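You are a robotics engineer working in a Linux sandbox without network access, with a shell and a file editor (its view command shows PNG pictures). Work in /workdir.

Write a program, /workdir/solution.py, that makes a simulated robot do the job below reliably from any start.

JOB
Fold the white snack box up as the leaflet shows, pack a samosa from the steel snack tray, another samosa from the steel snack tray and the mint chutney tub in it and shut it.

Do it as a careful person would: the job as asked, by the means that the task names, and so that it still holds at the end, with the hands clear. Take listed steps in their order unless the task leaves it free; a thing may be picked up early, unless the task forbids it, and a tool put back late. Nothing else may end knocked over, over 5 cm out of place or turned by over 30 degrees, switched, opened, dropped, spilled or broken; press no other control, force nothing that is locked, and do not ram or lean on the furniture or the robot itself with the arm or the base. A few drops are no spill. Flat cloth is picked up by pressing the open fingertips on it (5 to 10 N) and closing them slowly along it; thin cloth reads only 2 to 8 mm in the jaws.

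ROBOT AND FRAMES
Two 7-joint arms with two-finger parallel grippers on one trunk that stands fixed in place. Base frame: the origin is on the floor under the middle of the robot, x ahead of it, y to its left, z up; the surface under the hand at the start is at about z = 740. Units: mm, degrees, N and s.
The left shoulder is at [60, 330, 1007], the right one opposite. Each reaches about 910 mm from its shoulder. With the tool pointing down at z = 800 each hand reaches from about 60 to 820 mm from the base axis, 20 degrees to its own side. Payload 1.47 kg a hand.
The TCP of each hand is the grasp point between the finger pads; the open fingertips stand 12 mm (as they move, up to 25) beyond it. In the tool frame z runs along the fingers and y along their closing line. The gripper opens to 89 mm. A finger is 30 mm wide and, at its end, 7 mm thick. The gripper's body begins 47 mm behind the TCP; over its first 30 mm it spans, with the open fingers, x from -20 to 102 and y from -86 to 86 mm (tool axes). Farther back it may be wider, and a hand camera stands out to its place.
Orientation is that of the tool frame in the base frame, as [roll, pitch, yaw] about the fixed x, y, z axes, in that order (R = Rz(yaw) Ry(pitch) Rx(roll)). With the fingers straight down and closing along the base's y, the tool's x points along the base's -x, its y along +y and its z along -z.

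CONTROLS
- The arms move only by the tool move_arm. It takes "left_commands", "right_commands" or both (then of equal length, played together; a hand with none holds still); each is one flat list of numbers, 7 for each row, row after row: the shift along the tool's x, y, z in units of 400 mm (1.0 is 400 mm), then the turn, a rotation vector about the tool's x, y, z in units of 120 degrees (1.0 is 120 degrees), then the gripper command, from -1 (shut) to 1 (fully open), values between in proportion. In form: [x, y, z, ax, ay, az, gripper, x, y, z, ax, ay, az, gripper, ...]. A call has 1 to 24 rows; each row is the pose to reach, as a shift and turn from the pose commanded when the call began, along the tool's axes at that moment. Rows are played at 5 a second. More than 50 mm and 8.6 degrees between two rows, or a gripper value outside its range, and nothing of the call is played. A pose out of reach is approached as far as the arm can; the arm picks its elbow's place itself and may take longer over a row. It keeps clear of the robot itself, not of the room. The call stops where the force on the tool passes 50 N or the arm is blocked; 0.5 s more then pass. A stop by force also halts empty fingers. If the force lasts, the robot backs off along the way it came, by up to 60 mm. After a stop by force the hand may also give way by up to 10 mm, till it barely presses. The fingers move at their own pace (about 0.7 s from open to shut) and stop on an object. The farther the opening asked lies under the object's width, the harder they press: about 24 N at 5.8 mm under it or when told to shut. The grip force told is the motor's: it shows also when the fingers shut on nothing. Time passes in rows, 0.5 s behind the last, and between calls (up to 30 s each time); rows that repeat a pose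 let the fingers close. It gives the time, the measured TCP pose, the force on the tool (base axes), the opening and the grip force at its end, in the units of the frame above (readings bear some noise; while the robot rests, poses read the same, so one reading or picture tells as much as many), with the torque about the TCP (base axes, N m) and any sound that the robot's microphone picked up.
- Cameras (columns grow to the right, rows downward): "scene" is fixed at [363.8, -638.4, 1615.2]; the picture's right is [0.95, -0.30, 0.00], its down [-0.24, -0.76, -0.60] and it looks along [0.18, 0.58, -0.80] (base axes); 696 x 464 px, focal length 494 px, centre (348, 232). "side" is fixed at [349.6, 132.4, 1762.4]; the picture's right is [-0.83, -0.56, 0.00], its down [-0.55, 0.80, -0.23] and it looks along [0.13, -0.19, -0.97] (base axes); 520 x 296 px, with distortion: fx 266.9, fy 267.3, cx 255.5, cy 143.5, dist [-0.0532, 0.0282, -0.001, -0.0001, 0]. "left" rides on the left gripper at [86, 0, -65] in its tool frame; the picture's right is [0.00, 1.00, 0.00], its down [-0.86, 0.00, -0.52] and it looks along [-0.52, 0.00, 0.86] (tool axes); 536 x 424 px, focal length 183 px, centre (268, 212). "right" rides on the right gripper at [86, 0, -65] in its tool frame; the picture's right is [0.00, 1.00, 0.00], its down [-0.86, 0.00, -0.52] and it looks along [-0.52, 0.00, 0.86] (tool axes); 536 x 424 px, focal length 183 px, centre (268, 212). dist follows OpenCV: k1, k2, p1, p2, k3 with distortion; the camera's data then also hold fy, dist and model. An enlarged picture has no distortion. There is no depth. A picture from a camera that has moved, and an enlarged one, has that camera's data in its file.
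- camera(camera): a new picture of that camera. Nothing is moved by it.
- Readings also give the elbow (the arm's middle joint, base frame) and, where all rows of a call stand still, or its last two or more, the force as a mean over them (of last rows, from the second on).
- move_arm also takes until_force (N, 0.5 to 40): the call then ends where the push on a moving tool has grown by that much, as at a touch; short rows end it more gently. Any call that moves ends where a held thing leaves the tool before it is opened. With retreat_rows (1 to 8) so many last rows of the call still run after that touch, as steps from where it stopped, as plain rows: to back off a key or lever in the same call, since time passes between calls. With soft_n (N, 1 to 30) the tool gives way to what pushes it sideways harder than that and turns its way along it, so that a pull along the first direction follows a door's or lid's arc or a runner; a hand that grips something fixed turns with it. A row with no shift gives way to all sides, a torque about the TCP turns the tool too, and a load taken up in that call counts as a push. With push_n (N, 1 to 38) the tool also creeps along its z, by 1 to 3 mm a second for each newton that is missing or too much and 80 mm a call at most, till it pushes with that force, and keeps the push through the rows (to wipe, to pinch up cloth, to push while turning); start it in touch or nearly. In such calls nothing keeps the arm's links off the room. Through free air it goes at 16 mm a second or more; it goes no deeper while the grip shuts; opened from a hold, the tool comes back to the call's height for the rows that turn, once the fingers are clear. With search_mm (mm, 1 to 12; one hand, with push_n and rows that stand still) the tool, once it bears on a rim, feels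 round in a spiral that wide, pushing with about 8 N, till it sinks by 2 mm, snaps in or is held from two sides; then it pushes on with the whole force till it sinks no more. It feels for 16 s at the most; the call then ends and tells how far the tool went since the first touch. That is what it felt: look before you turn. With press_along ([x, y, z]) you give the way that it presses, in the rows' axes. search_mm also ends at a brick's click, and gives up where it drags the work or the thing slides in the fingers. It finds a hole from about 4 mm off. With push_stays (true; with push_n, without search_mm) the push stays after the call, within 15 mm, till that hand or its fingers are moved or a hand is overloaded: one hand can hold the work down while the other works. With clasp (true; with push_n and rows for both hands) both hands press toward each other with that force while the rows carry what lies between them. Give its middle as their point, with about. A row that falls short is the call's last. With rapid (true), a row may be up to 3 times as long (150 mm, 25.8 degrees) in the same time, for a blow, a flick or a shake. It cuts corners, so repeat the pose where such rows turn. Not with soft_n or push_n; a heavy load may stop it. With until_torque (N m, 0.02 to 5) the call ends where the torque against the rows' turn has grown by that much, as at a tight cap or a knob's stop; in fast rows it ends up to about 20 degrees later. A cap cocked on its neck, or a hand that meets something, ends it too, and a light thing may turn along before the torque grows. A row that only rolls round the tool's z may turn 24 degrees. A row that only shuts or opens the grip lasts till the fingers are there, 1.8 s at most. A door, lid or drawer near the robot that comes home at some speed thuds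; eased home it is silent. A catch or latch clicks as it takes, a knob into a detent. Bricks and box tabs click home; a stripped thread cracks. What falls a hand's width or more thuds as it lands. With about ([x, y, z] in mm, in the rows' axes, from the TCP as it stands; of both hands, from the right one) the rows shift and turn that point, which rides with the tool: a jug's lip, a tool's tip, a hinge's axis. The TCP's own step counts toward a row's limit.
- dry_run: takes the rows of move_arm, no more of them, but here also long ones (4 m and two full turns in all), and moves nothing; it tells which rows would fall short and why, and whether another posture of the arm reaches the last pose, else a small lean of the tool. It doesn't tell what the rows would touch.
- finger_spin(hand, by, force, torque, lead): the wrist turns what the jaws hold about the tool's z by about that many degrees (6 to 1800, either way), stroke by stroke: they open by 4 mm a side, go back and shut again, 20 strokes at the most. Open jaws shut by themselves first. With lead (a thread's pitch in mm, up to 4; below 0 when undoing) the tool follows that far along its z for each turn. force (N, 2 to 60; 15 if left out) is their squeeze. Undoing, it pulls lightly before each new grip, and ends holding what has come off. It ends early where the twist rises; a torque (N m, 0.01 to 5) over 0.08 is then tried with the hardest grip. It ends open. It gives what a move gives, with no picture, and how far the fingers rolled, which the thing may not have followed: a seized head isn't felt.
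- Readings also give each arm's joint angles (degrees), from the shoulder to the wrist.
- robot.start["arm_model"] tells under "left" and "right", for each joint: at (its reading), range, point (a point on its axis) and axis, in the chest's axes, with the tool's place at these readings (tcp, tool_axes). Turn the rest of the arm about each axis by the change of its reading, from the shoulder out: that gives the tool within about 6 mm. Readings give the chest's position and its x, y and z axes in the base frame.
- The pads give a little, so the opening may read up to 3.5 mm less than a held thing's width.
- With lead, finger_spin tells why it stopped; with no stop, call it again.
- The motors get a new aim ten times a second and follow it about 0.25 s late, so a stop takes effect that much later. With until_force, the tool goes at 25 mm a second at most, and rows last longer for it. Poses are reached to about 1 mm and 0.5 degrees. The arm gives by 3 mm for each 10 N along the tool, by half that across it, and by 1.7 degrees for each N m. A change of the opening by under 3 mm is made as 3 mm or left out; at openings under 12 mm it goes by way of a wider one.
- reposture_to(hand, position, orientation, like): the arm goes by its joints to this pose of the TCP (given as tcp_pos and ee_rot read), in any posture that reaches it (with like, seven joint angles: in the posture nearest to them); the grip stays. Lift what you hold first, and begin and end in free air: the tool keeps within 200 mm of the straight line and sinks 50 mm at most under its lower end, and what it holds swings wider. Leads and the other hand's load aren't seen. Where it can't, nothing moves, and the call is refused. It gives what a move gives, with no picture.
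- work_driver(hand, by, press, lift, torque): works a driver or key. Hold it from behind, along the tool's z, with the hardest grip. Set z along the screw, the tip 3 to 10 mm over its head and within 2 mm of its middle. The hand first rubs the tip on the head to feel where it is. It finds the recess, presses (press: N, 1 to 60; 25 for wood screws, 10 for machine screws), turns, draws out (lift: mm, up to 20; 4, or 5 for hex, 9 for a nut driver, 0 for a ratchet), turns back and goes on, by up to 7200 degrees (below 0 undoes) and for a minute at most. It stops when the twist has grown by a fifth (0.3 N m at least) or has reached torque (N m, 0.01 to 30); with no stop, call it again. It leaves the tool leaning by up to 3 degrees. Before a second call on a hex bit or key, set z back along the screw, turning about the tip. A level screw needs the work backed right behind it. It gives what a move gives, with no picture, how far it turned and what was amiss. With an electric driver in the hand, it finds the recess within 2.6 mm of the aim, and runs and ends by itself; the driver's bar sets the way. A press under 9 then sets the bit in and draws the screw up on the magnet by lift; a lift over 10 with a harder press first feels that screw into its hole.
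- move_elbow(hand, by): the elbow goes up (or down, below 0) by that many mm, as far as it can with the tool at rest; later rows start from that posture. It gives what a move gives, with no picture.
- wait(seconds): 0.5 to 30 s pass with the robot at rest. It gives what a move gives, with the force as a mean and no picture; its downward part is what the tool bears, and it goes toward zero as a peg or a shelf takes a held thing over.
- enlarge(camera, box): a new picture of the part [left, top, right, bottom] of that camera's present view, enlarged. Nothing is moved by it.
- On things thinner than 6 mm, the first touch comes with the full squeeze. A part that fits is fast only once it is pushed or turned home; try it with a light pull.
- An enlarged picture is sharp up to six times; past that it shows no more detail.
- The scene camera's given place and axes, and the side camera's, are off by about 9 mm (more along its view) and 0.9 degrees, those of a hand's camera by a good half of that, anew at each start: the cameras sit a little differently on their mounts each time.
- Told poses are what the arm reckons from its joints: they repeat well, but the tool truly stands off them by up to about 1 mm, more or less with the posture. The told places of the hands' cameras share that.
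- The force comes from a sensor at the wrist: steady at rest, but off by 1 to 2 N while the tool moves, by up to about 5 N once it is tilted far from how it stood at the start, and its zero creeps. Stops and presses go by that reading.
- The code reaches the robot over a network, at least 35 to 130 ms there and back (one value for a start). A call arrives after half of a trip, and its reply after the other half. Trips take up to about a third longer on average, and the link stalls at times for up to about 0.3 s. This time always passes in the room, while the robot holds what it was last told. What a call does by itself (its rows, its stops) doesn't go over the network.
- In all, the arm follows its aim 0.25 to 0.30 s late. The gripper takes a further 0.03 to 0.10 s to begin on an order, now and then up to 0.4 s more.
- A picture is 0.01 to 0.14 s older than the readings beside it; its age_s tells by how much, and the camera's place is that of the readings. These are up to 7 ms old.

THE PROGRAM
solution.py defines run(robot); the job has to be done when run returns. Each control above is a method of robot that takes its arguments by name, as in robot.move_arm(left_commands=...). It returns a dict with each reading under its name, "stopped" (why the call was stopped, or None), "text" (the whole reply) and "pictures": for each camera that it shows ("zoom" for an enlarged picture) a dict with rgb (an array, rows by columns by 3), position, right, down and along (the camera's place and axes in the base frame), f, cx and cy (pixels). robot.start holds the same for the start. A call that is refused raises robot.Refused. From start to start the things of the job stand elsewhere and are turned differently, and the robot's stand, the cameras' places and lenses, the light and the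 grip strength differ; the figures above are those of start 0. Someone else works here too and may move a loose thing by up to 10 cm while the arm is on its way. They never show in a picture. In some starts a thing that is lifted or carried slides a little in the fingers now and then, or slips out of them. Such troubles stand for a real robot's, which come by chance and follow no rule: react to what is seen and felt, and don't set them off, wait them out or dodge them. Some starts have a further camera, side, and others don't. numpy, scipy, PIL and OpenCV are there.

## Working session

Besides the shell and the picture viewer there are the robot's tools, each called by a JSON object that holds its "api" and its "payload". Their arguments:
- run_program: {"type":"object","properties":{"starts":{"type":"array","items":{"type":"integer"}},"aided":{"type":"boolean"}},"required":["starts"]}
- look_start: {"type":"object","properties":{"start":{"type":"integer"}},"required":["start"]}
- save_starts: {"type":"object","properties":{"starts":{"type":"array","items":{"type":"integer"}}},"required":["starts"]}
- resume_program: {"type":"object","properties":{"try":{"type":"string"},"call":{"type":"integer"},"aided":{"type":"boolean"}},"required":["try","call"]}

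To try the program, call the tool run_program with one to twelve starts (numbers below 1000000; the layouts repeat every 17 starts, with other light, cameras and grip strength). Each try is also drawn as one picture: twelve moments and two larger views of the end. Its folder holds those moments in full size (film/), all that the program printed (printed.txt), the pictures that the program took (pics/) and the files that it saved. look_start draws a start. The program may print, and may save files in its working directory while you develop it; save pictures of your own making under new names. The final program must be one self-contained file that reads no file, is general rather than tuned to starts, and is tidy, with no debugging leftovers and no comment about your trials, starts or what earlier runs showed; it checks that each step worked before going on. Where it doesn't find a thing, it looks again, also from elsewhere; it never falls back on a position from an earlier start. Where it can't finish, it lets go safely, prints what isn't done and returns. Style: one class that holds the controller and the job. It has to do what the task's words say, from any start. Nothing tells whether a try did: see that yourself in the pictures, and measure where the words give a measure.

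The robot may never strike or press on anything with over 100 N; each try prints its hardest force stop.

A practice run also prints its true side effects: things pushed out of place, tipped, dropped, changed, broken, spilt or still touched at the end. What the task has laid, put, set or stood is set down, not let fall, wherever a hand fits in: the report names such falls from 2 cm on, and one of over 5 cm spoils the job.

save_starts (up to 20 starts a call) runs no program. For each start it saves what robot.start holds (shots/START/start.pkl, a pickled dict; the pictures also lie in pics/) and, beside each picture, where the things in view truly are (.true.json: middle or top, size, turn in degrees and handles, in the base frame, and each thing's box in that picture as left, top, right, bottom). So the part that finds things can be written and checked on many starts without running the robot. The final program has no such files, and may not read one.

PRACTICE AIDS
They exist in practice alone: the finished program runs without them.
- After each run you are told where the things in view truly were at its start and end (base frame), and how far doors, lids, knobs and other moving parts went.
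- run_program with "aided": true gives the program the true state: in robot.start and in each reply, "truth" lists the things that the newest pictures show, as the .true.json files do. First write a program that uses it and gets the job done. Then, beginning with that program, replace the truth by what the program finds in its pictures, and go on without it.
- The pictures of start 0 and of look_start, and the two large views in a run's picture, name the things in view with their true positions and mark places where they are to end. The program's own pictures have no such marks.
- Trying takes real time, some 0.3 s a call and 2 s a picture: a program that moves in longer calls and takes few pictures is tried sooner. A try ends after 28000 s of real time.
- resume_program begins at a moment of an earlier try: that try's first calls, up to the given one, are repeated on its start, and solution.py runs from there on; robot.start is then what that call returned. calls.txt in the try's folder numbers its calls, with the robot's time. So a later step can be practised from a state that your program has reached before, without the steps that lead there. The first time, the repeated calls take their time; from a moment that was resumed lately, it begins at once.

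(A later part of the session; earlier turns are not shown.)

View /workdir/v/scenes0.png

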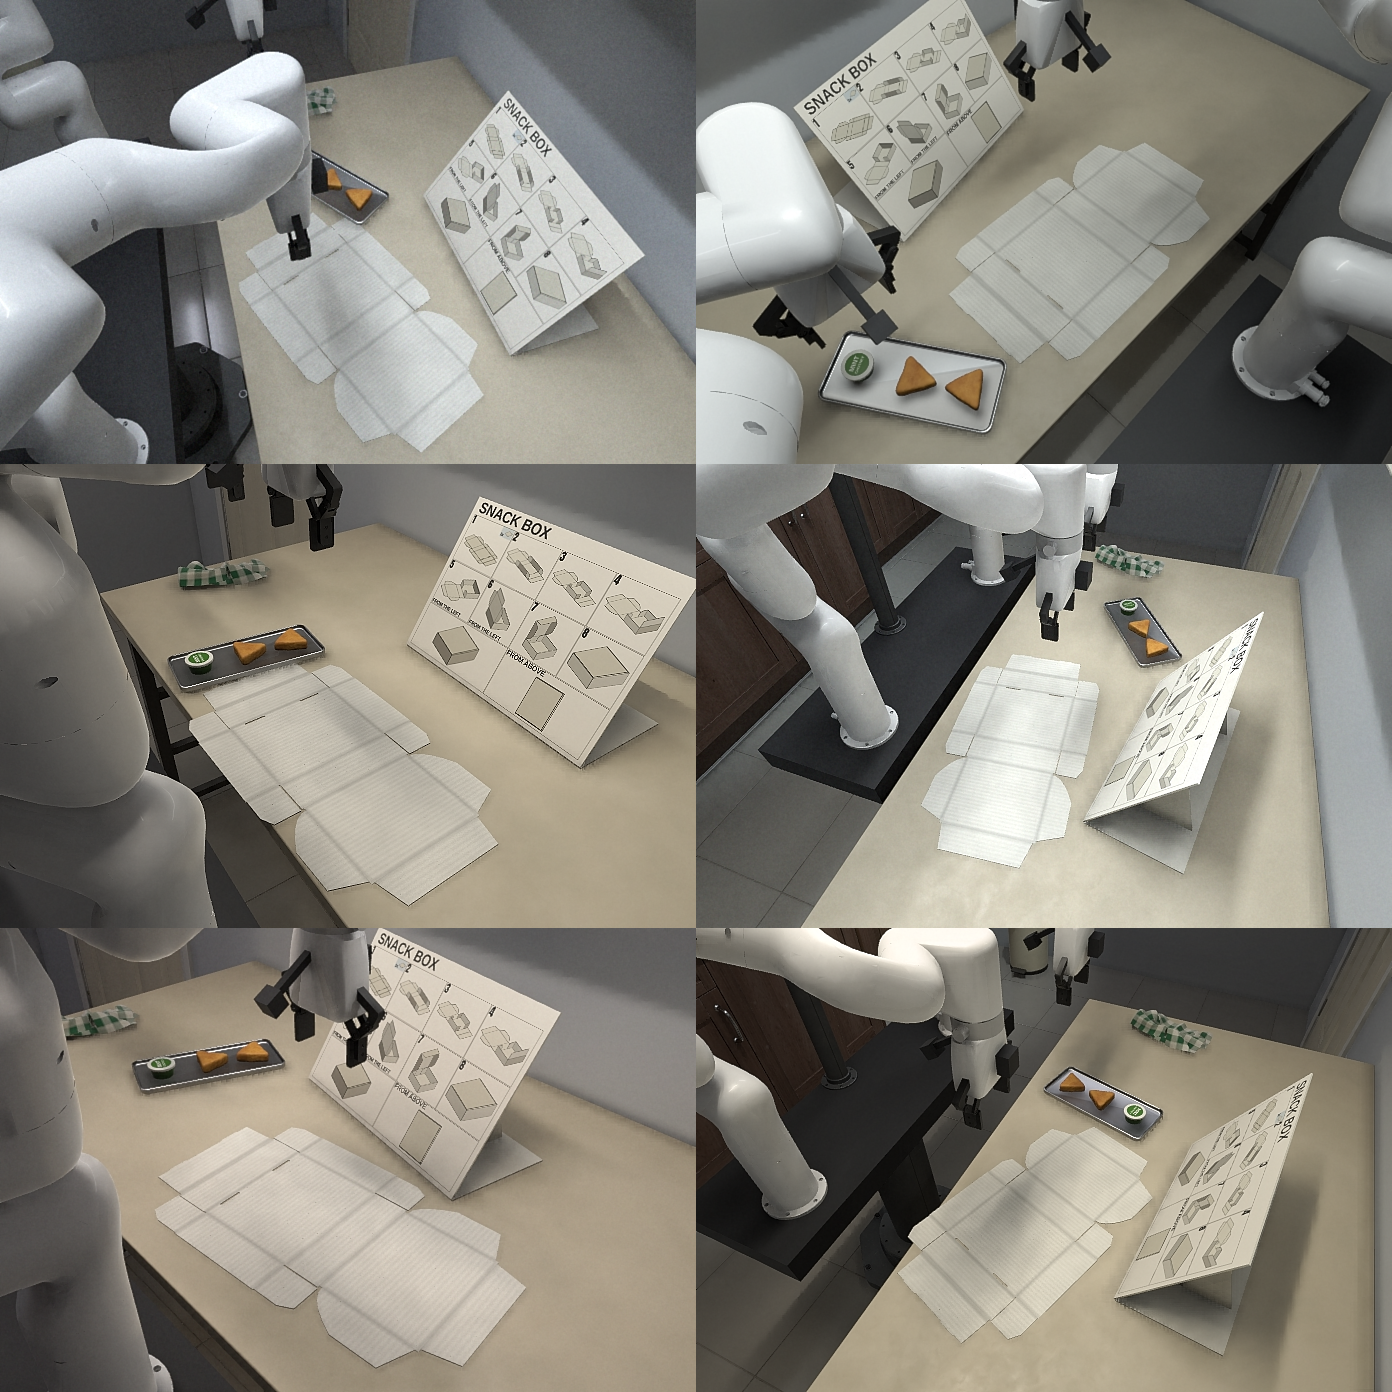

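View /workdir/v/scenes1.png

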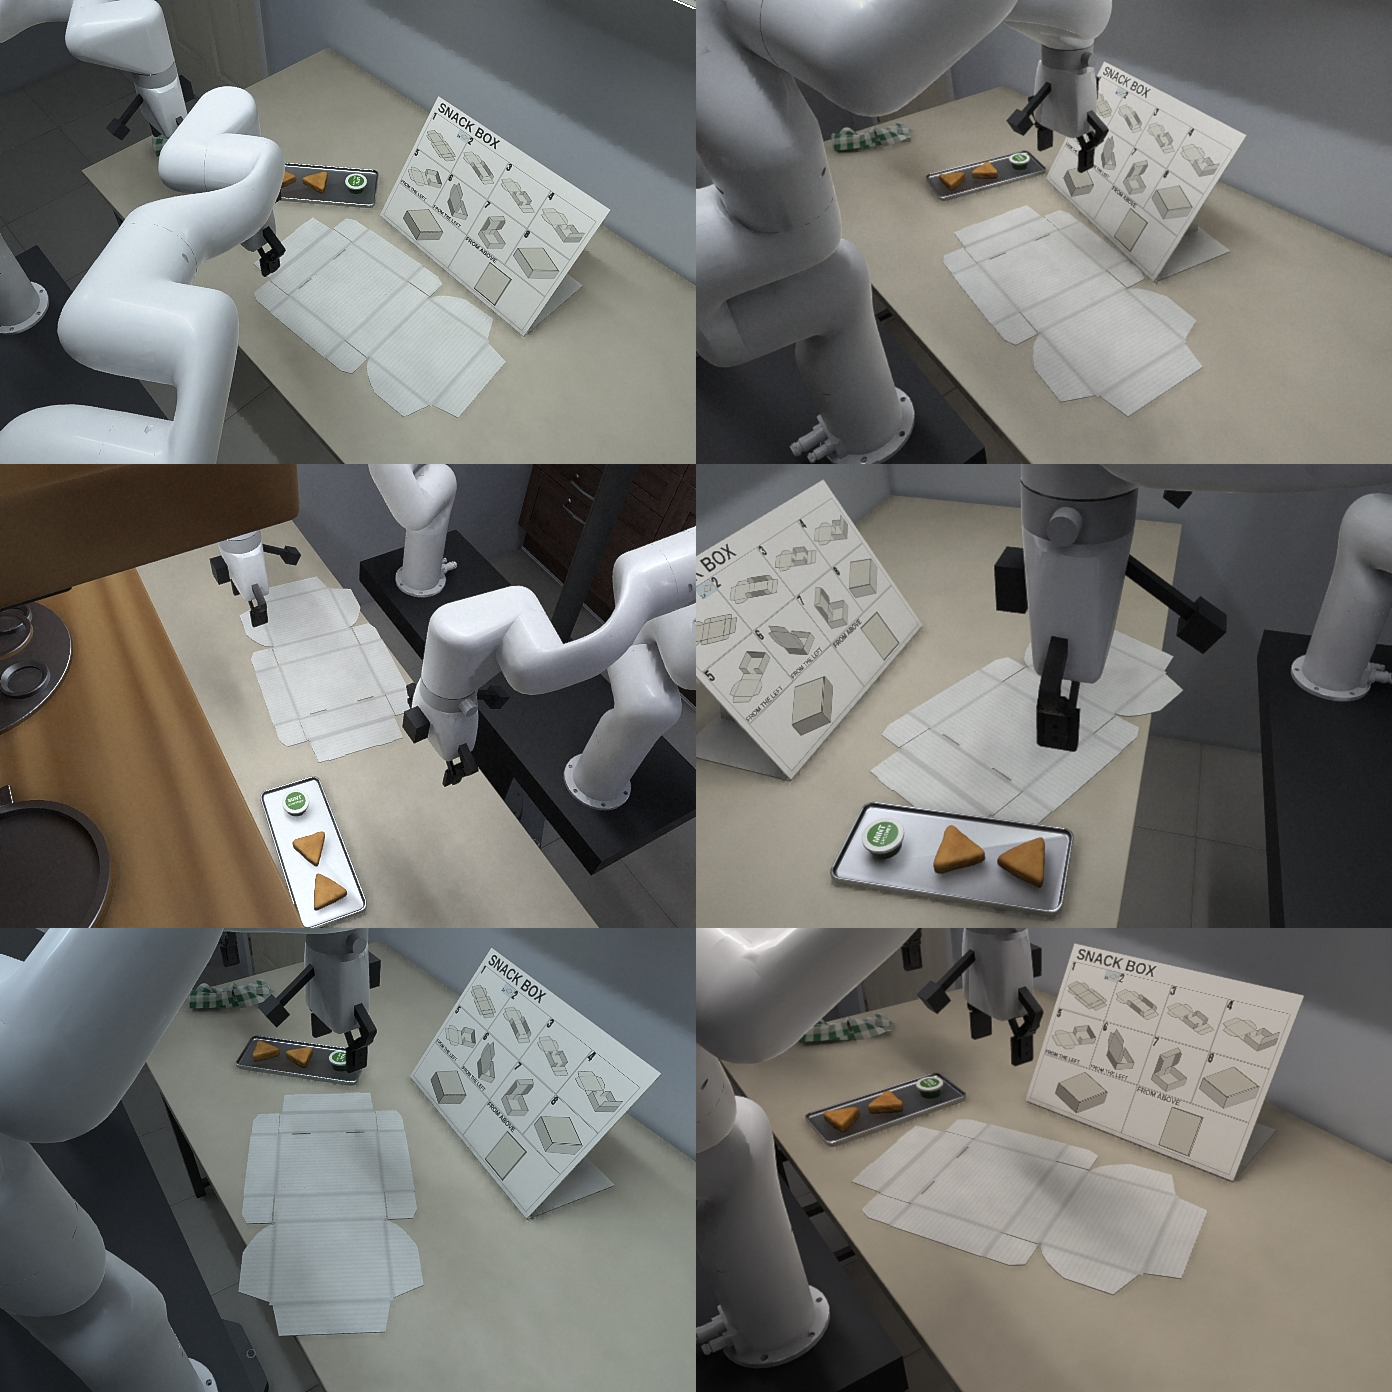

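View /workdir/v/scenes2.png

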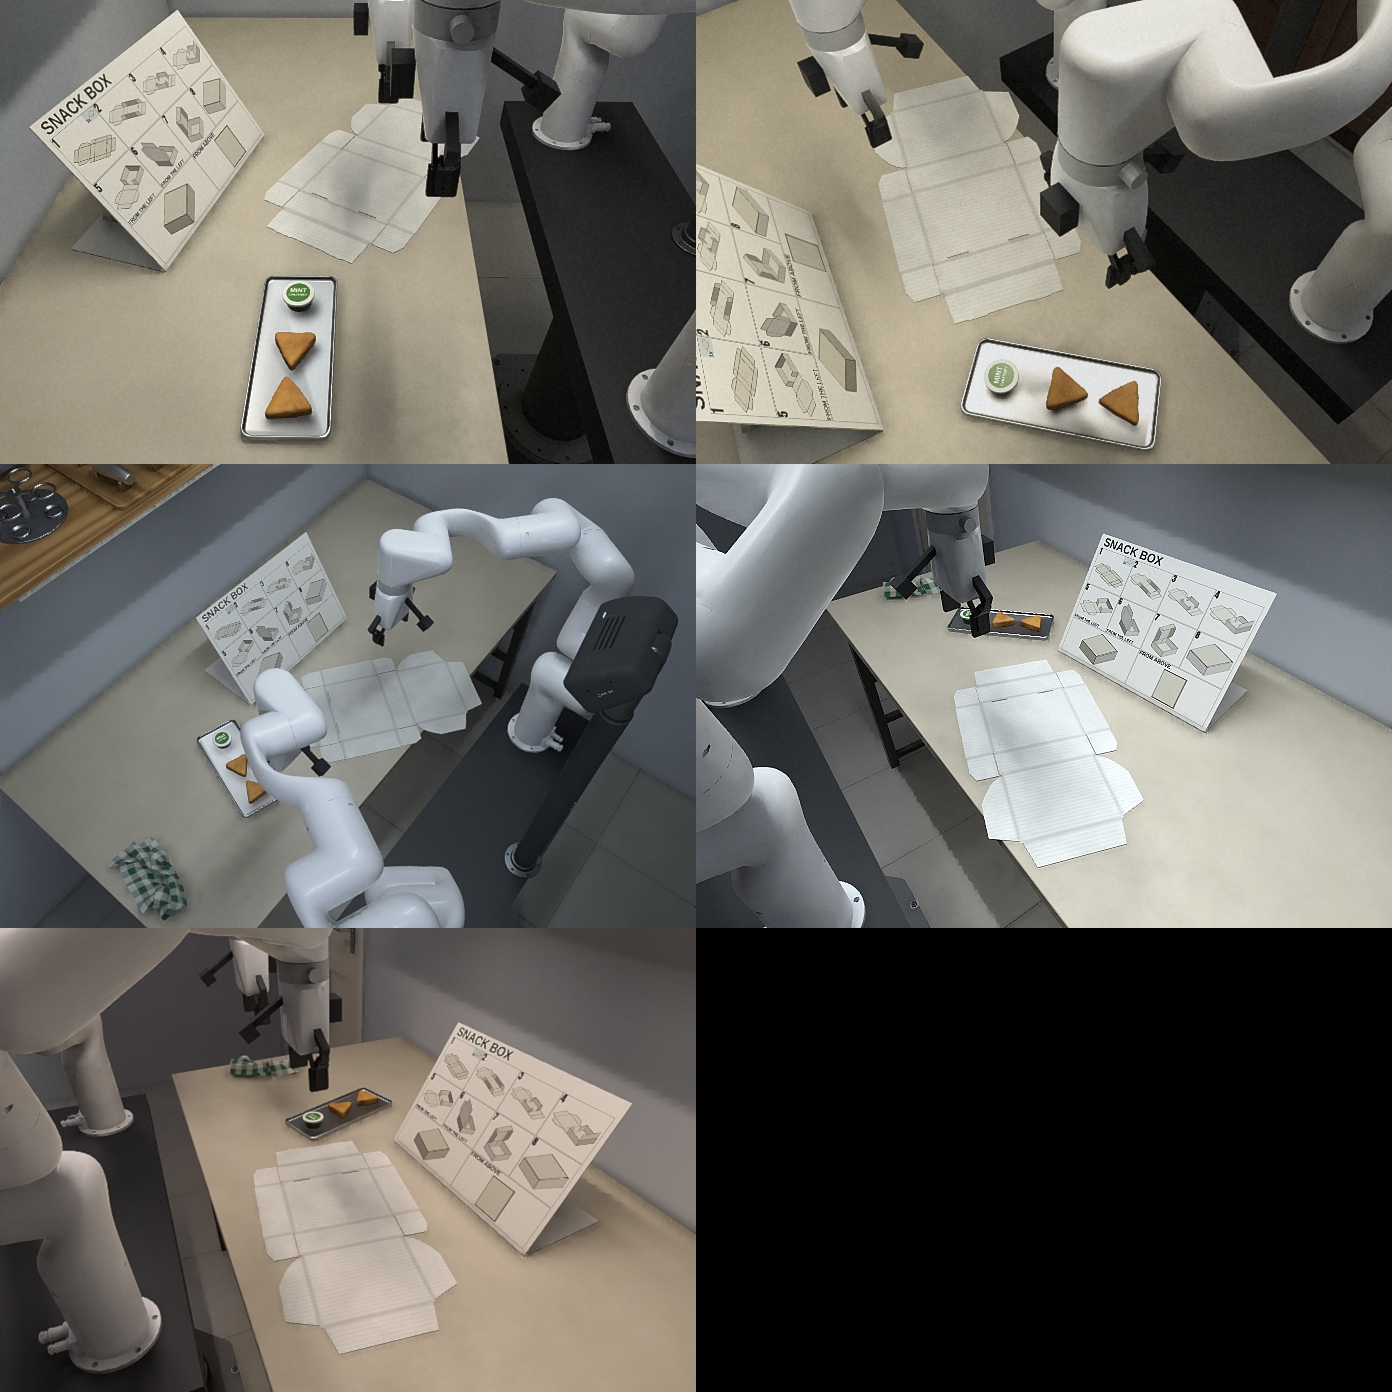

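```bash
cd /workdir; python3 -c "import mujoco; print(mujoco.__version__)"; python3 - <<'E'
import pkgutil
print(sorted(m.name for m in pkgutil.iter_modules() if 'site-packages' in str(m.module_finder)))
E
which gcc g++ cc
```

```text
3.10.0
['OpenGL', 'PIL', 'absl', 'etils', 'fsspec', 'glfw', 'importlib_resources', 'mujoco', 'numpy', 'scipy', 'typing_extensions', 'zipp']which: no gcc in (/usr/local/sbin:/usr/local/bin:/usr/sbin:/usr/bin:/sbin:/bin)
which: no g++ in (/usr/local/sbin:/usr/local/bin:/usr/sbin:/usr/bin:/sbin:/bin)
which: no cc in (/usr/local/sbin:/usr/local/bin:/usr/sbin:/usr/bin:/sbin:/bin)
```

```bash
cd /workdir; cat > solution.py <<'E'
import numpy as np, json
from PIL import Image
def run(robot):
    print(json.dumps(robot.start.get('truth')))
    boxes=[[400,20,696,310],[450,40,580,140],[540,60,696,200],[420,90,550,190],[510,130,670,240],[410,130,610,300]]
    for i,b in enumerate(boxes):
        r=robot.enlarge(camera='scene',box=b)
        p=r['pictures']['zoom']
        print(p['rgb'].shape, r['time'] if 'time' in r else None, r.keys())
    for b in [[180,190,510,450],[180,190,340,310]]:
        r=robot.enlarge(camera='scene',box=b)
    print(r['text'])
E
```

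```text
(no output)
```

{"api": "run_program", "payload": {"starts": [2], "aided": true}}

```text
start 2: the program ran to its end; ended at 1 s after 8 calls; force stops 0; side effects: none; picture: runs/002_start2/film.png
truly, at the start (base frame, mm): white snack box middle [384.0, -26.0, 741.0], turned -178.0 degrees; samosa middle [483.0, 213.0, 756.0], turned 91.0 degrees; white snack box inside top [384.0, -27.0, 742.0], turned -178.0 degrees; samosa middle [400.0, 219.0, 756.0], turned 141.0 degrees; mint chutney tub middle [313.0, 236.0, 757.0], turned 83.0 degrees; roti cloth middle [506.0, 581.0, 753.0], its own corners [[430.0, 586.0, 741.0], [506.0, 628.0, 741.0], [632.0, 632.0, 741.0], [519.0, 530.0, 741.0]], 30% lying open; steel snack tray middle [402.0, 225.0, 747.0], turned 83.0 degrees; white snack box back wall middle [387.0, -134.0, 741.0], turned to 0.1 degrees (shut 90.0, open 0.0); white snack box front wall middle [380.0, 82.0, 741.0], turned to 0.0 degrees (shut 90.0, open 0.0); white snack box left side middle [508.0, -22.0, 741.0], turned to 0.0 degrees (shut 90.0, open 0.0); white snack box right side middle [260.0, -30.0, 741.0], turned to -0.0 degrees (shut 90.0, open 0.0); white snack box wall top middle [379.0, 112.0, 741.0], turned to -0.1 degrees (shut 90.0, open 0.0); white snack box left back ear middle [511.0, -128.0, 741.0], turned to 0.0 degrees (shut 90.0, open 0.0); white snack box left front ear middle [504.0, 85.0, 741.0], turned to -0.0 degrees (shut 90.0, open 0.0); white snack box right back ear middle [264.0, -137.0, 741.0], turned to 0.0 degrees (shut 90.0, open 0.0); white snack box right front ear middle [256.0, 76.0, 741.0], turned to -0.0 degrees (shut 90.0, open 0.0)
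truly, at the end (base frame, mm): white snack box middle [384.0, -26.0, 741.0], turned -178.0 degrees; samosa middle [483.0, 213.0, 756.0], turned 91.0 degrees; white snack box inside top [384.0, -27.0, 742.0], turned -178.0 degrees; samosa middle [400.0, 219.0, 756.0], turned 141.0 degrees; mint chutney tub middle [313.0, 236.0, 757.0], turned 83.0 degrees; roti cloth middle [506.0, 581.0, 753.0], its own corners [[430.0, 586.0, 741.0], [506.0, 628.0, 741.0], [632.0, 632.0, 741.0], [519.0, 530.0, 741.0]], 30% lying open; steel snack tray middle [402.0, 225.0, 747.0], turned 83.0 degrees; white snack box back wall middle [387.0, -134.0, 741.0], turned to 0.1 degrees (shut 90.0, open 0.0); white snack box front wall middle [380.0, 82.0, 741.0], turned to 0.0 degrees (shut 90.0, open 0.0); white snack box left side middle [508.0, -22.0, 741.0], turned to 0.0 degrees (shut 90.0, open 0.0); white snack box right side middle [260.0, -30.0, 741.0], turned to -0.0 degrees (shut 90.0, open 0.0); white snack box wall top middle [379.0, 112.0, 741.0], turned to -0.1 degrees (shut 90.0, open 0.0); white snack box left back ear middle [511.0, -128.0, 741.0], turned to 0.0 degrees (shut 90.0, open 0.0); white snack box left front ear middle [504.0, 85.0, 741.0], turned to -0.0 degrees (shut 90.0, open 0.0); white snack box right back ear middle [264.0, -137.0, 741.0], turned to 0.0 degrees (shut 90.0, open 0.0); white snack box right front ear middle [256.0, 76.0, 741.0], turned to -0.0 degrees (shut 90.0, open 0.0)
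truly, parts that move: white snack box back wall turns from 90 (shut) to 0 (open) degrees: 0.1 at the start, 0.1 to 0.1 on the way, 0.1 at the end; white snack box front wall turns from 90 (shut) to 0 (open) degrees: 0 at the start, 0 to 0 on the way, 0 at the end; white snack box left side turns from 90 (shut) to 0 (open) degrees: 0 at the start, 0 to 0 on the way, 0 at the end; white snack box right side turns from 90 (shut) to 0 (open) degrees: -0 at the start, -0 to -0 on the way, -0 at the end; white snack box wall top turns from 90 (shut) to 0 (open) degrees: -0.1 at the start, -0.1 to -0.1 on the way, -0.1 at the end; white snack box left back ear turns from 90 (shut) to 0 (open) degrees: 0 at the start, 0 to 0 on the way, 0 at the end; white snack box left front ear turns from 90 (shut) to 0 (open) degrees: -0 at the start, -0 to -0 on the way, -0 at the end; white snack box right back ear turns from 90 (shut) to 0 (open) degrees: 0 at the start, 0 to 0 on the way, 0 at the end
 "pivot": [386.0, -106.0, 741.0], "now": 0.1, "shut_open": [90.0, 0.0]}, {"name": "white snack box front wall", "centre": [380.0, 82.0, 741.0], "moves": "turns", "axis": [1.0, 0.03, 0.0], "pivot": [381.0, 54.0, 741.0], "now": 0.0, "shut_open": [90.0, 0.0]}, {"name": "white snack box left side", "centre": [508.0, -22.0, 741.0], "moves": "turns", "axis": [0.03, -1.0, 0.0], "pivot": [480.0, -23.0, 741.0], "now": 0.0, "shut_open": [90.0, 0.0]}, {"name": "white snack box right side", "centre": [260.0, -30.0, 741.0], "moves": "turns", "axis": [-0.03, 1.0, 0.0], "pivot": [288.0, -29.0, 741.0], "now": -0.0, "shut_open": [90.0, 0.0]}, {"name": "white snack box wall top", "centre": [379.0, 112.0, 741.0], "moves": "turns", "axis": [1.0, 0.03, 0.0], "pivot": [379.0, 110.0, 741.0], "now": -0.1, "shut_open":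 [90.0, 0.0]}, {"name": "white snack box left back ear", "centre": [511.0, -128.0, 741.0], "handles": [[501.0, -151.0, 741.0]], "moves": "turns", "axis": [-1.0, -0.03, 0.0], "pivot": [511.0, -99.0, 741.0], "now": 0.0, "shut_open": [90.0, 0.0]}, {"name": "white snack box left front ear", "centre": [504.0, 85.0, 741.0], "handles": [[492.0, 107.0, 741.0]], "moves": "turns", "axis": [1.0, 0.03, 0.0], "pivot": [505.0, 56.0, 741.0], "now": -0.0, "shut_open": [90.0, 0.0]}, {"name": "white snack box right back ear", "centre": [264.0, -137.0, 741.0], "handles": [[269.0, -159.0, 741.0]], "moves": "turns", "axis": [-1.0, -0.03, 0.0], "pivot": [262.0, -107.0, 741.0], "now": 0.0, "shut_open": [90.0, 0.0]}, {"name": "white snack box right front ear", "centre": [256.0, 76.0, 741.0], "handles": [[260.0, 99.0, 741.0]], "moves": "turns", "axis": [1.0, 0.03, 0.0], "pivot": [257.0, 47.0, 741.0], "now": -0.0, "shut_open": [90.0, 0.0]}]
(464, 696, 3) None dict_keys(['stopped', 'text', '1.60 times; it has an f, cx and cy of its own', 'truth', 'pictures'])
(464, 696, 3) None dict_keys(['stopped', 'text', '4.64 times; it has an f, cx and cy of its own', 'truth', 'pictures'])
(464, 696, 3) None dict_keys(['stopped', 'text', '3.31 times; it has an f, cx and cy of its own', 'truth', 'pictures'])
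(464, 696, 3) None dict_keys(['stopped', 'text', '4.64 times; it has an f, cx and cy of its own', 'truth', 'pictures'])
(464, 696, 3) None dict_keys(['stopped', 'text', '4.22 times; it has an f, cx and cy of its own', 'truth', 'pictures'])
(464, 696, 3) None dict_keys(['stopped', 'text', '2.73 times; it has an f, cx and cy of its own', 'truth', 'pictures'])
3.87 times; it has an f, cx and cy of its own
```

```bash
cd /workdir; ls -R runs/002_start2; cat runs/002_start2/calls.txt; python3 -c "
import cv2,numpy as np,glob
f=sorted(glob.glob('runs/002_start2/pics/*zoom*.png')); print(f)
ims=[cv2.imread(i) for i in f]
cv2.imwrite('v/a.png',np.vstack([np.hstack(ims[:2]),np.hstack(ims[2:4]),np.hstack(ims[4:6])]))
cv2.imwrite('v/b.png',np.hstack(ims[6:8]))
"
```

```text
runs/002_start2:
calls.txt
film
film.png
pics
printed.txt
solution.py

runs/002_start2/film:
00_0s.png
01_0s.png
02_0s.png
03_0s.png
04_0s.png
05_0s.png
06_1s.png
07_1s.png
08_1s.png
09_1s.png
10_1s.png
11_1s.png

runs/002_start2/pics:
000_left.json
000_left.png
000_right.json
000_right.png
000_scene.json
000_scene.png
000_side.json
000_side.png
001_zoom.json
001_zoom.png
002_zoom.json
002_zoom.png
003_zoom.json
003_zoom.png
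004_zoom.json
004_zoom.png
005_zoom.json
005_zoom.png
006_zoom.json
006_zoom.png
007_zoom.json
007_zoom.png
008_zoom.json
008_zoom.png
1 0.1 s enlarge
2 0.1 s enlarge
3 0.2 s enlarge
4 0.3 s enlarge
5 0.3 s enlarge
6 0.4 s enlarge
7 0.4 s enlarge
8 0.5 s enlarge
['runs/002_start2/pics/001_zoom.png', 'runs/002_start2/pics/002_zoom.png', 'runs/002_start2/pics/003_zoom.png', 'runs/002_start2/pics/004_zoom.png', 'runs/002_start2/pics/005_zoom.png', 'runs/002_start2/pics/006_zoom.png', 'runs/002_start2/pics/007_zoom.png', 'runs/002_start2/pics/008_zoom.png']
```

View /workdir/v/a.png

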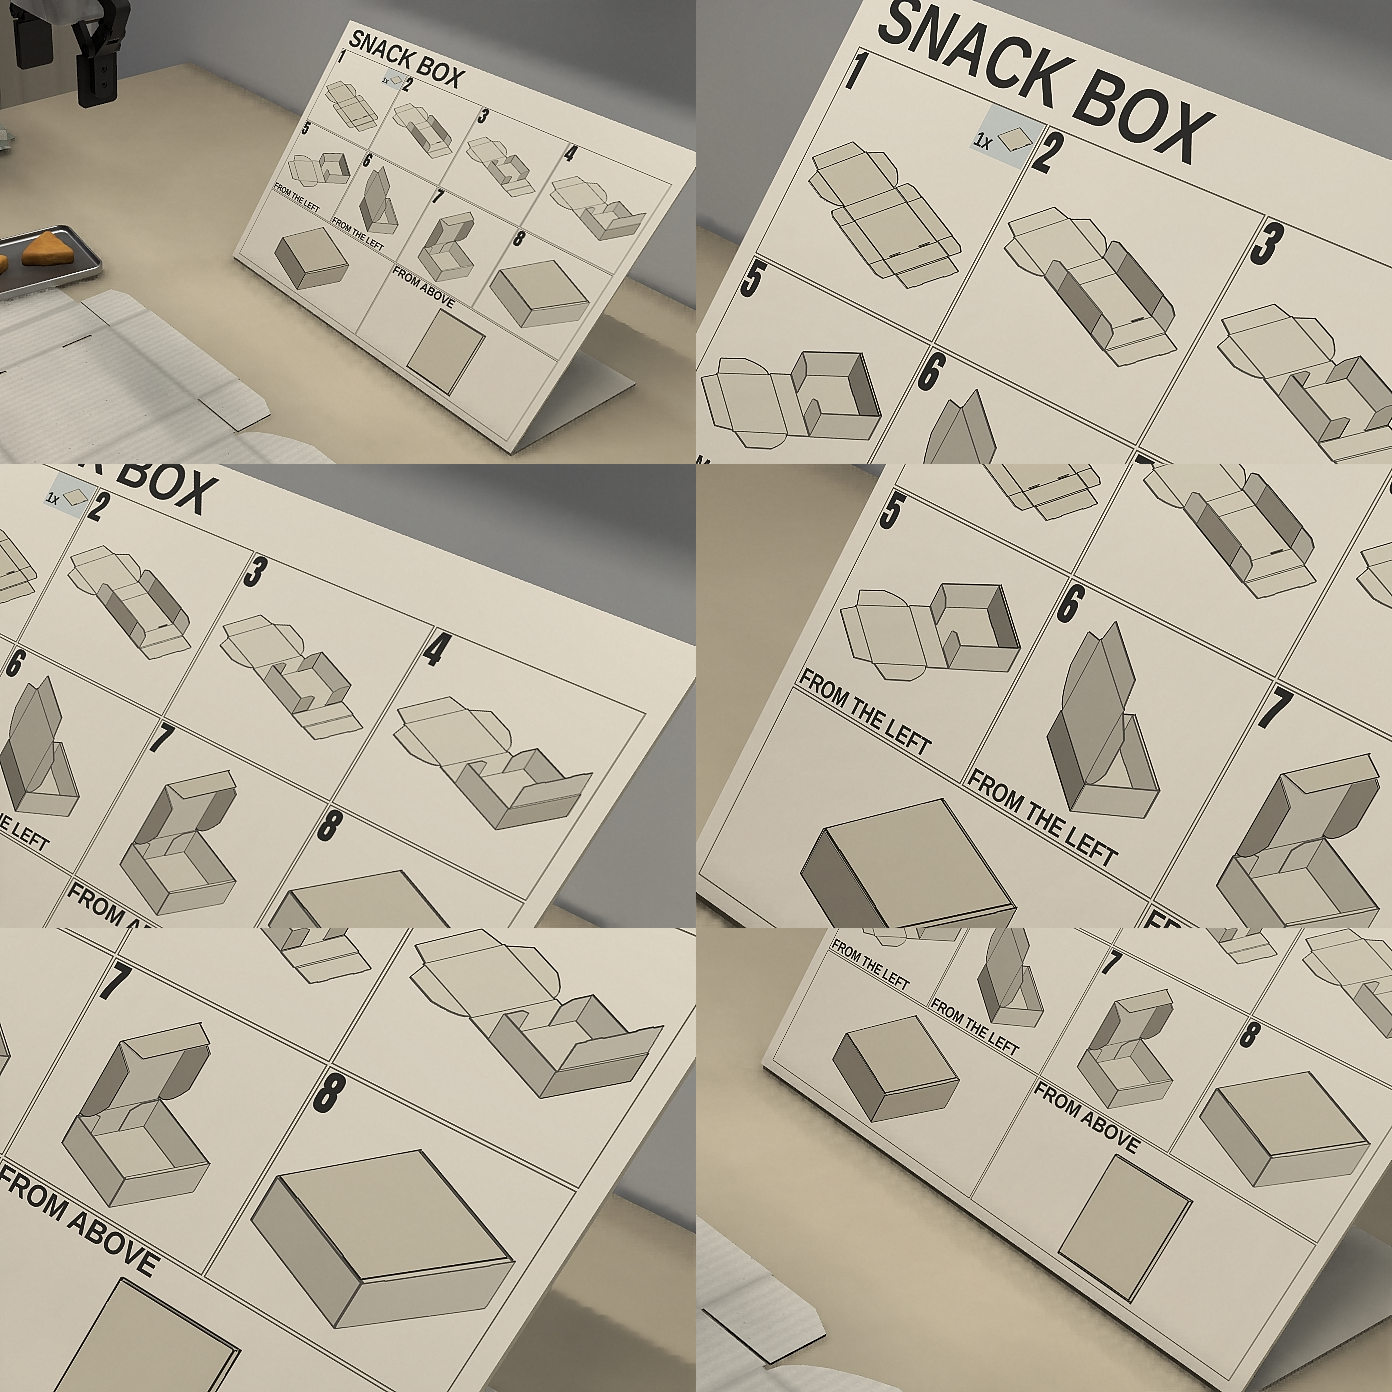

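View /workdir/v/b.png

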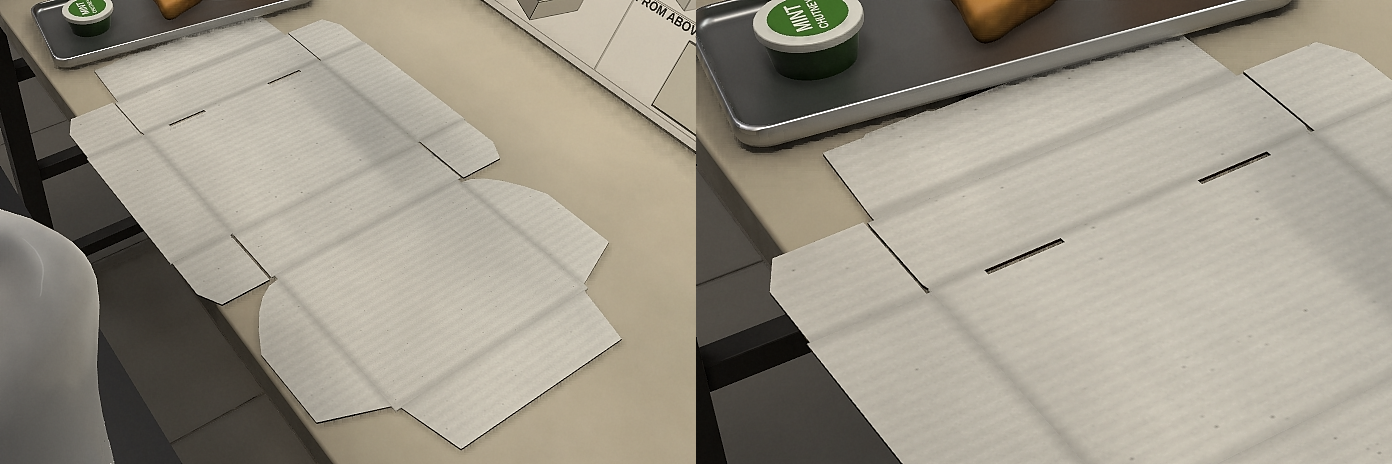

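```bash
cd /workdir; cat > t_geo.py <<'E'
import json,glob,pickle,numpy as np,collections
acc=collections.defaultdict(list)
for s in range(17):
    T={}
    for f in glob.glob(f'shots/{s}/pics/*.true.json'):
        for t in json.load(open(f))['things']:
            T[t['name']]=t
    b=T['white snack box']; c=np.array(b['centre'])
    # refine yaw
    far=T.get('white snack box lid',T['white snack box back wall']); near=T.get('white snack box inner wall',T['white snack box front wall'])
    d=np.array(far['centre'])-np.array(near['centre']); yaw=np.arctan2(d[1],d[0])-np.pi/2
    R=np.array([[np.cos(yaw),-np.sin(yaw),0],[np.sin(yaw),np.cos(yaw),0],[0,0,1]])
    for n,t in T.items():
        if 'moves' in t:
            acc[n].append(np.r_[R.T@(t['centre']-c),R.T@(t['pivot']-c),R.T@t['axis'],R.T@(t['handles'][0]-c) if 'handles' in t else [0,0,0],t['shut_open']])
np.set_printoptions(precision=1,suppress=True,linewidth=200)
for n,a in acc.items(): print(n[16:].ljust(18),len(a),np.mean(a,0))
E
python3 t_geo.py; head -c 5000 runs/002_start2/printed.txt
```

```text
right side         14 [124.    0.1   0.   95.9   0.1   0.    0.   -1.    0.    0.    0.    0.   90.    0. ]
right back ear     12 [123.6 106.6   0.  124.6  77.1   0.    1.    0.    0.  119.4 129.    0.   90.    0. ]
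back wall          17 [  0.  107.7   0.   -0.1  79.7   0.    1.    0.    0.    0.    0.    0.   90.    0. ]
right front ear    10 [ 123.7 -106.5    0.   124.4  -77.3    0.    -1.    -0.     0.   119.4 -129.1    0.    90.     0. ]
front wall         17 [  -0.  -107.8    0.    -0.   -79.6    0.    -1.    -0.     0.     0.     0.     0.    90.     0. ]
wall top           16 [  -0.2 -138.1    0.     0.  -135.8    0.    -1.    -0.     0.     0.     0.     0.    90.     0. ]
inner wall         11 [  -0.  -168.1    0.     0.  -140.5    0.    -1.    -0.     0.     0.2 -187.8    0.    90.     0. ]
left side          16 [-124.2   -0.     0.   -96.    -0.1    0.    -0.     1.     0.     0.     0.     0.    90.     0. ]
right lid wing     5 [114.5 215.7   0.   92.3 212.1   0.    0.   -1.    0.  133.7 229.2   0.   90.    0. ]
lid                12 [  0.  211.5   0.    0.1 135.6   0.    1.    0.    0.    0.    0.    0.   90.    0. ]
left back ear      15 [-123.7  106.3    0.  -124.4   77.1    0.     1.     0.     0.  -112.5  129.2    0.    90.     0. ]
left lid wing      7 [-114.7  215.4    0.   -92.7  212.     0.    -0.     1.     0.  -133.7  229.2    0.    90.     0. ]
left front ear     13 [-123.8 -106.5    0.  -124.6  -77.3    0.    -1.    -0.     0.  -112.5 -129.2    0.    90.     0. ]
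[{"name": "white snack box", "centre": [384.0, -26.0, 741.0], "size": [192.0, 159.0, 2.0], "yaw": -178.0, "tilt": 0, "foot_top_z": [740.0, 742.0]}, {"name": "samosa", "centre": [483.0, 213.0, 756.0], "size": [63.0, 57.0, 21.0], "yaw": 91.0, "tilt": 1, "foot_top_z": [744.0, 767.0]}, {"name": "white snack box inside", "top": [384.0, -27.0, 742.0], "size": [166.0, 126.0], "yaw": -178.0}, {"name": "samosa", "centre": [400.0, 219.0, 756.0], "size": [63.0, 56.0, 21.0], "yaw": 141.0, "tilt": 1, "foot_top_z": [744.0, 767.0]}, {"name": "mint chutney tub", "centre": [313.0, 236.0, 757.0], "size": [51.0, 51.0, 24.0], "yaw": 83.0, "tilt": 1, "foot_top_z": [745.0, 769.0]}, {"name": "roti cloth", "centre": [506.0, 581.0, 753.0], "corners": [[404.0, 579.0, 749.0], [600.0, 518.0, 745.0], [632.0, 632.0, 741.0], [424.0, 635.0, 741.0]], "top_z": 785.0, "own_corners": [[430.0, 586.0, 741.0], [506.0, 628.0, 741.0], [632.0, 632.0, 741.0], [519.0, 530.0, 741.0]], "lies_open": 0.3}, {"name": "steel snack tray", "centre": [402.0, 225.0, 747.0], "size": [120.0, 280.0, 12.0], "yaw": 83.0, "tilt": 1, "foot_top_z": [740.0, 754.0]}, {"name": "white snack box back wall", "centre": [387.0, -134.0, 741.0], "moves": "turns", "axis": [-1.0, -0.03, 0.0], "pivot": [386.0, -106.0, 741.0], "now": 0.1, "shut_open": [90.0, 0.0]}, {"name": "white snack box front wall", "centre": [380.0, 82.0, 741.0], "moves": "turns", "axis": [1.0, 0.03, 0.0], "pivot": [381.0, 54.0, 741.0], "now": 0.0, "shut_open": [90.0, 0.0]}, {"name": "white snack box left side", "centre": [508.0, -22.0, 741.0], "moves": "turns", "axis": [0.03, -1.0, 0.0], "pivot": [480.0, -23.0, 741.0], "now": 0.0, "shut_open": [90.0, 0.0]}, {"name": "white snack box right side", "centre": [260.0, -30.0, 741.0], "moves": "turns", "axis": [-0.03, 1.0, 0.0], "pivot":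 [288.0, -29.0, 741.0], "now": -0.0, "shut_open": [90.0, 0.0]}, {"name": "white snack box wall top", "centre": [379.0, 112.0, 741.0], "moves": "turns", "axis": [1.0, 0.03, 0.0], "pivot": [379.0, 110.0, 741.0], "now": -0.1, "shut_open": [90.0, 0.0]}, {"name": "white snack box left back ear", "centre": [511.0, -128.0, 741.0], "handles": [[501.0, -151.0, 741.0]], "moves": "turns", "axis": [-1.0, -0.03, 0.0], "pivot": [511.0, -99.0, 741.0], "now": 0.0, "shut_open": [90.0, 0.0]}, {"name": "white snack box left front ear", "centre": [504.0, 85.0, 741.0], "handles": [[492.0, 107.0, 741.0]], "moves": "turns", "axis": [1.0, 0.03, 0.0], "pivot": [505.0, 56.0, 741.0], "now": -0.0, "shut_open": [90.0, 0.0]}, {"name": "white snack box right back ear", "centre": [264.0, -137.0, 741.0], "handles": [[269.0, -159.0, 741.0]], "moves": "turns", "axis": [-1.0, -0.03, 0.0], "pivot": [262.0, -107.0, 741.0], "now": 0.0, "shut_open": [90.0, 0.0]}, {"name": "white snack box right front ear", "centre": [256.0, 76.0, 741.0], "handles": [[260.0, 99.0, 741.0]], "moves": "turns", "axis": [1.0, 0.03, 0.0], "pivot": [257.0, 47.0, 741.0], "now": -0.0, "shut_open": [90.0, 0.0]}]
(464, 696, 3) None dict_keys(['stopped', 'text', '1.60 times; it has an f, cx and cy of its own', 'truth', 'pictures'])
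(464, 696, 3) None dict_keys(['stopped', 'text', '4.64 times; it has an f, cx and cy of its own', 'truth', 'pictures'])
(464, 696, 3) None dict_keys(['stopped', 'text', '3.31 times; it has an f, cx and cy of its own', 'truth', 'pictures'])
(464, 696, 3) None dict_keys(['stopped', 'text', '4.64 times; it has an f, cx and cy of its own', 'truth', 'pictures'])
(464, 696, 3) None dict_keys(['stopped', 'text', '4.22 times; it has an f, cx and cy of its own', 'truth', 'pictures'])
(464, 696, 3) None dict_keys(['stopped', 'text', '2.73 times; it has an f, cx and cy of its own', 'truth', 'pictures'])
3.87 times; it has an f, cx and cy of its own
```

```bash
mkdir -p /workdir/dev; cd /workdir/dev; cat > lib0.py <<'E'
import numpy as np, json, time
from scipy.spatial.transform import Rotation as Rot, Slerp
np.set_printoptions(precision=1,suppress=True,linewidth=200)
A=lambda *a: np.array(a,float)
def rz(d): return Rot.from_euler('z',d,degrees=True).as_matrix()
def rx(d): return Rot.from_euler('x',d,degrees=True).as_matrix()
def ry(d): return Rot.from_euler('y',d,degrees=True).as_matrix()
def rax(ax,d): ax=np.array(ax,float); return Rot.from_rotvec(ax/np.linalg.norm(ax)*np.radians(d)).as_matrix()
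DOWN=np.diag([-1.,1,-1])
H=('left','right')
class Bot:
    def __init__(s,robot):
        s.r=robot; s.last=robot.start; s.truth={}
        s.p={};s.R={};s.g={}
        if 'left_tcp_pos' not in s.last: s.last=robot.wait(seconds=0.5)
        s.note(robot.start)
        for h in H:
            s.sync(h); w=s.last[h+'_grip_width']; s.g[h]=-1 if s.last[h+'_grip_force']>5 else min(1,w/44.5-1)
    def note(s,r):
        if 'left_tcp_pos' in r: s.last=r
        for t in r.get('truth') or []:
            s.truth[t['name'].replace('white snack box ','')]=t
        return r
    def pos(s,h): return np.array(s.last[h+'_tcp_pos'],float)
    def rot(s,h): return Rot.from_euler('xyz',s.last[h+'_ee_rot'],degrees=True).as_matrix()
    def force(s,h): return np.array(s.last[h+'_force'],float)
    def sync(s,h): s.p[h]=s.pos(h); s.R[h]=s.rot(h)
    def rows(s,paths,step=40,turn=8):
        n=max(len(v) for v in paths.values())
        cur={h:(s.p[h],s.R[h],s.g[h]) for h in paths}; out={h:[] for h in paths}
        for i in range(n):
            nxt={}
            for h,v in paths.items():
                w=list(v[min(i,len(v)-1)])+[None]*2
                nxt[h]=tuple(cur[h][k] if w[k] is None else w[k] for k in range(3))
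            m=1
            for h in paths:
                m=max(m,int(np.ceil(np.linalg.norm(nxt[h][0]-cur[h][0])/step-1e-6)),int(np.ceil(np.degrees(Rot.from_matrix(cur[h][1].T@nxt[h][1]).magnitude())/turn-1e-6)))
            for h in paths:
                rv=Rot.from_matrix(cur[h][1].T@nxt[h][1]).as_rotvec()
                for k in range(1,m+1):
                    f=k/m
                    out[h].append((cur[h][0]+(nxt[h][0]-cur[h][0])*f,cur[h][1]@Rot.from_rotvec(rv*f).as_matrix(),cur[h][2]+(nxt[h][2]-cur[h][2])*f))
            cur=nxt
        return out
    def enc(s,h,rows):
        o=[]
        for p,R,g in rows:
            o+=list(s.R[h].T@(p-s.p[h])/400)+list(np.degrees(Rot.from_matrix(s.R[h].T@R).as_rotvec())/120)+[float(np.clip(g,-1,1))]
        return [float(x) for x in o]
    def play(s,paths,step=40,turn=8,**kw):
        rows=s.rows(paths,step,turn); n=len(next(iter(rows.values()))); 
        per=int(np.ceil(n/np.ceil(n/24)))
        i=0
        while i<n:
            j=min(n,i+per)
            r=s.note(s.r.move_arm(**{h+'_commands':s.enc(h,v[i:j]) for h,v in rows.items()},**kw))
            for h,v in rows.items(): s.p[h],s.R[h],s.g[h]=v[j-1]
            if r['stopped'] or 'push_n' in kw or 'soft_n' in kw:
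                for h in rows: s.sync(h)
            if r['stopped']:
                if 'until_force' not in kw: print('STOPPED',r['stopped'])
                return r
            i=j
        return r
    def go(s,h,p=None,R=None,g=None,**kw):
        return s.play({h:[(None if p is None else np.array(p,float),R,g)]},**kw)
    def grip(s,h,w):
        g=-1 if w<=0 else min(1,w/44.5-1)
        return s.play({h:[(None,None,g)]})
    def show(s,tag=''):
        l=s.last
        print(tag,'t',l['time'],*[f"| {h[0]} p{s.pos(h)} F{s.force(h)} w{l[h+'_grip_width']}" for h in H])
    def angles(s,tag='',cam='scene'):
        if cam: s.note(s.r.camera(camera=cam))
        print(tag,'ANG',{k:v['now'] for k,v in s.truth.items() if 'now' in v},s.truth['white snack box']['centre'],s.truth['white snack box']['yaw'],s.truth['white snack box']['tilt'])
    def boxframe(s):
        T=s.truth;b=T['white snack box']
        s.c=np.array(b['centre'],float); s.c[2]=740
        ys=[]
        for n,off in (('back wall',0),('front wall',180),('lid',0)):
            if n in T: a=T[n]['axis']; ys.append(np.exp(1j*(np.arctan2(a[1],a[0])+np.radians(off))))
        ys.append(np.exp(1j*np.radians(b['yaw'])))
        s.B=rz(np.degrees(np.angle(np.mean(ys))))
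    def W(s,x,y,z): return s.c+s.B@A(x,y,z)
E
cat > mk.sh <<'E'
#!/bin/bash
cd /workdir/dev; cat "$@" > ../solution.py
E
chmod +x mk.sh
cat > e1.py <<'E'
def run(robot):
    b=Bot(robot); b.boxframe()
    t=time.time()
    # camera straight down over the blank
    Rd=DOWN@ry(31.2)
    for y in (-90,60,220):
        c=b.W(0,y,230)
        r=b.go('right',c-Rd@A(86,0,-65),Rd)
        print(list(r.keys()), list(r['pictures'].keys()) if 'pictures' in r else None, time.time()-t)
        b.show()
        r=b.note(robot.camera(camera='right')); print(time.time()-t)
        robot.enlarge(camera='right',box=[130,50,406,270])
    print(r['text'])
    # look at the left hand's fingers
    b.play({'right':[(A(400,-60,950),DOWN)],'left':[(A(450,250,1000),DOWN)]})
    b.play({'right':[(A(400,-60,950),rz(90)@DOWN@ry(-45))],'left':[(A(400,120,950),rz(-90)@DOWN)]})
    b.show()
    for w in (89,40,0):
        b.grip('left',w); b.show()
        robot.camera(camera='right')
        robot.enlarge(camera='right',box=[190,140,346,300])
    b.go('left',R=DOWN)
    for w in (89,0):
        b.grip('left',w); b.show()
        robot.camera(camera='right')
        robot.enlarge(camera='right',box=[190,140,346,300])
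    print(b.last['text'])
E
./mk.sh lib0.py e1.py
```

```text
(no output)
```

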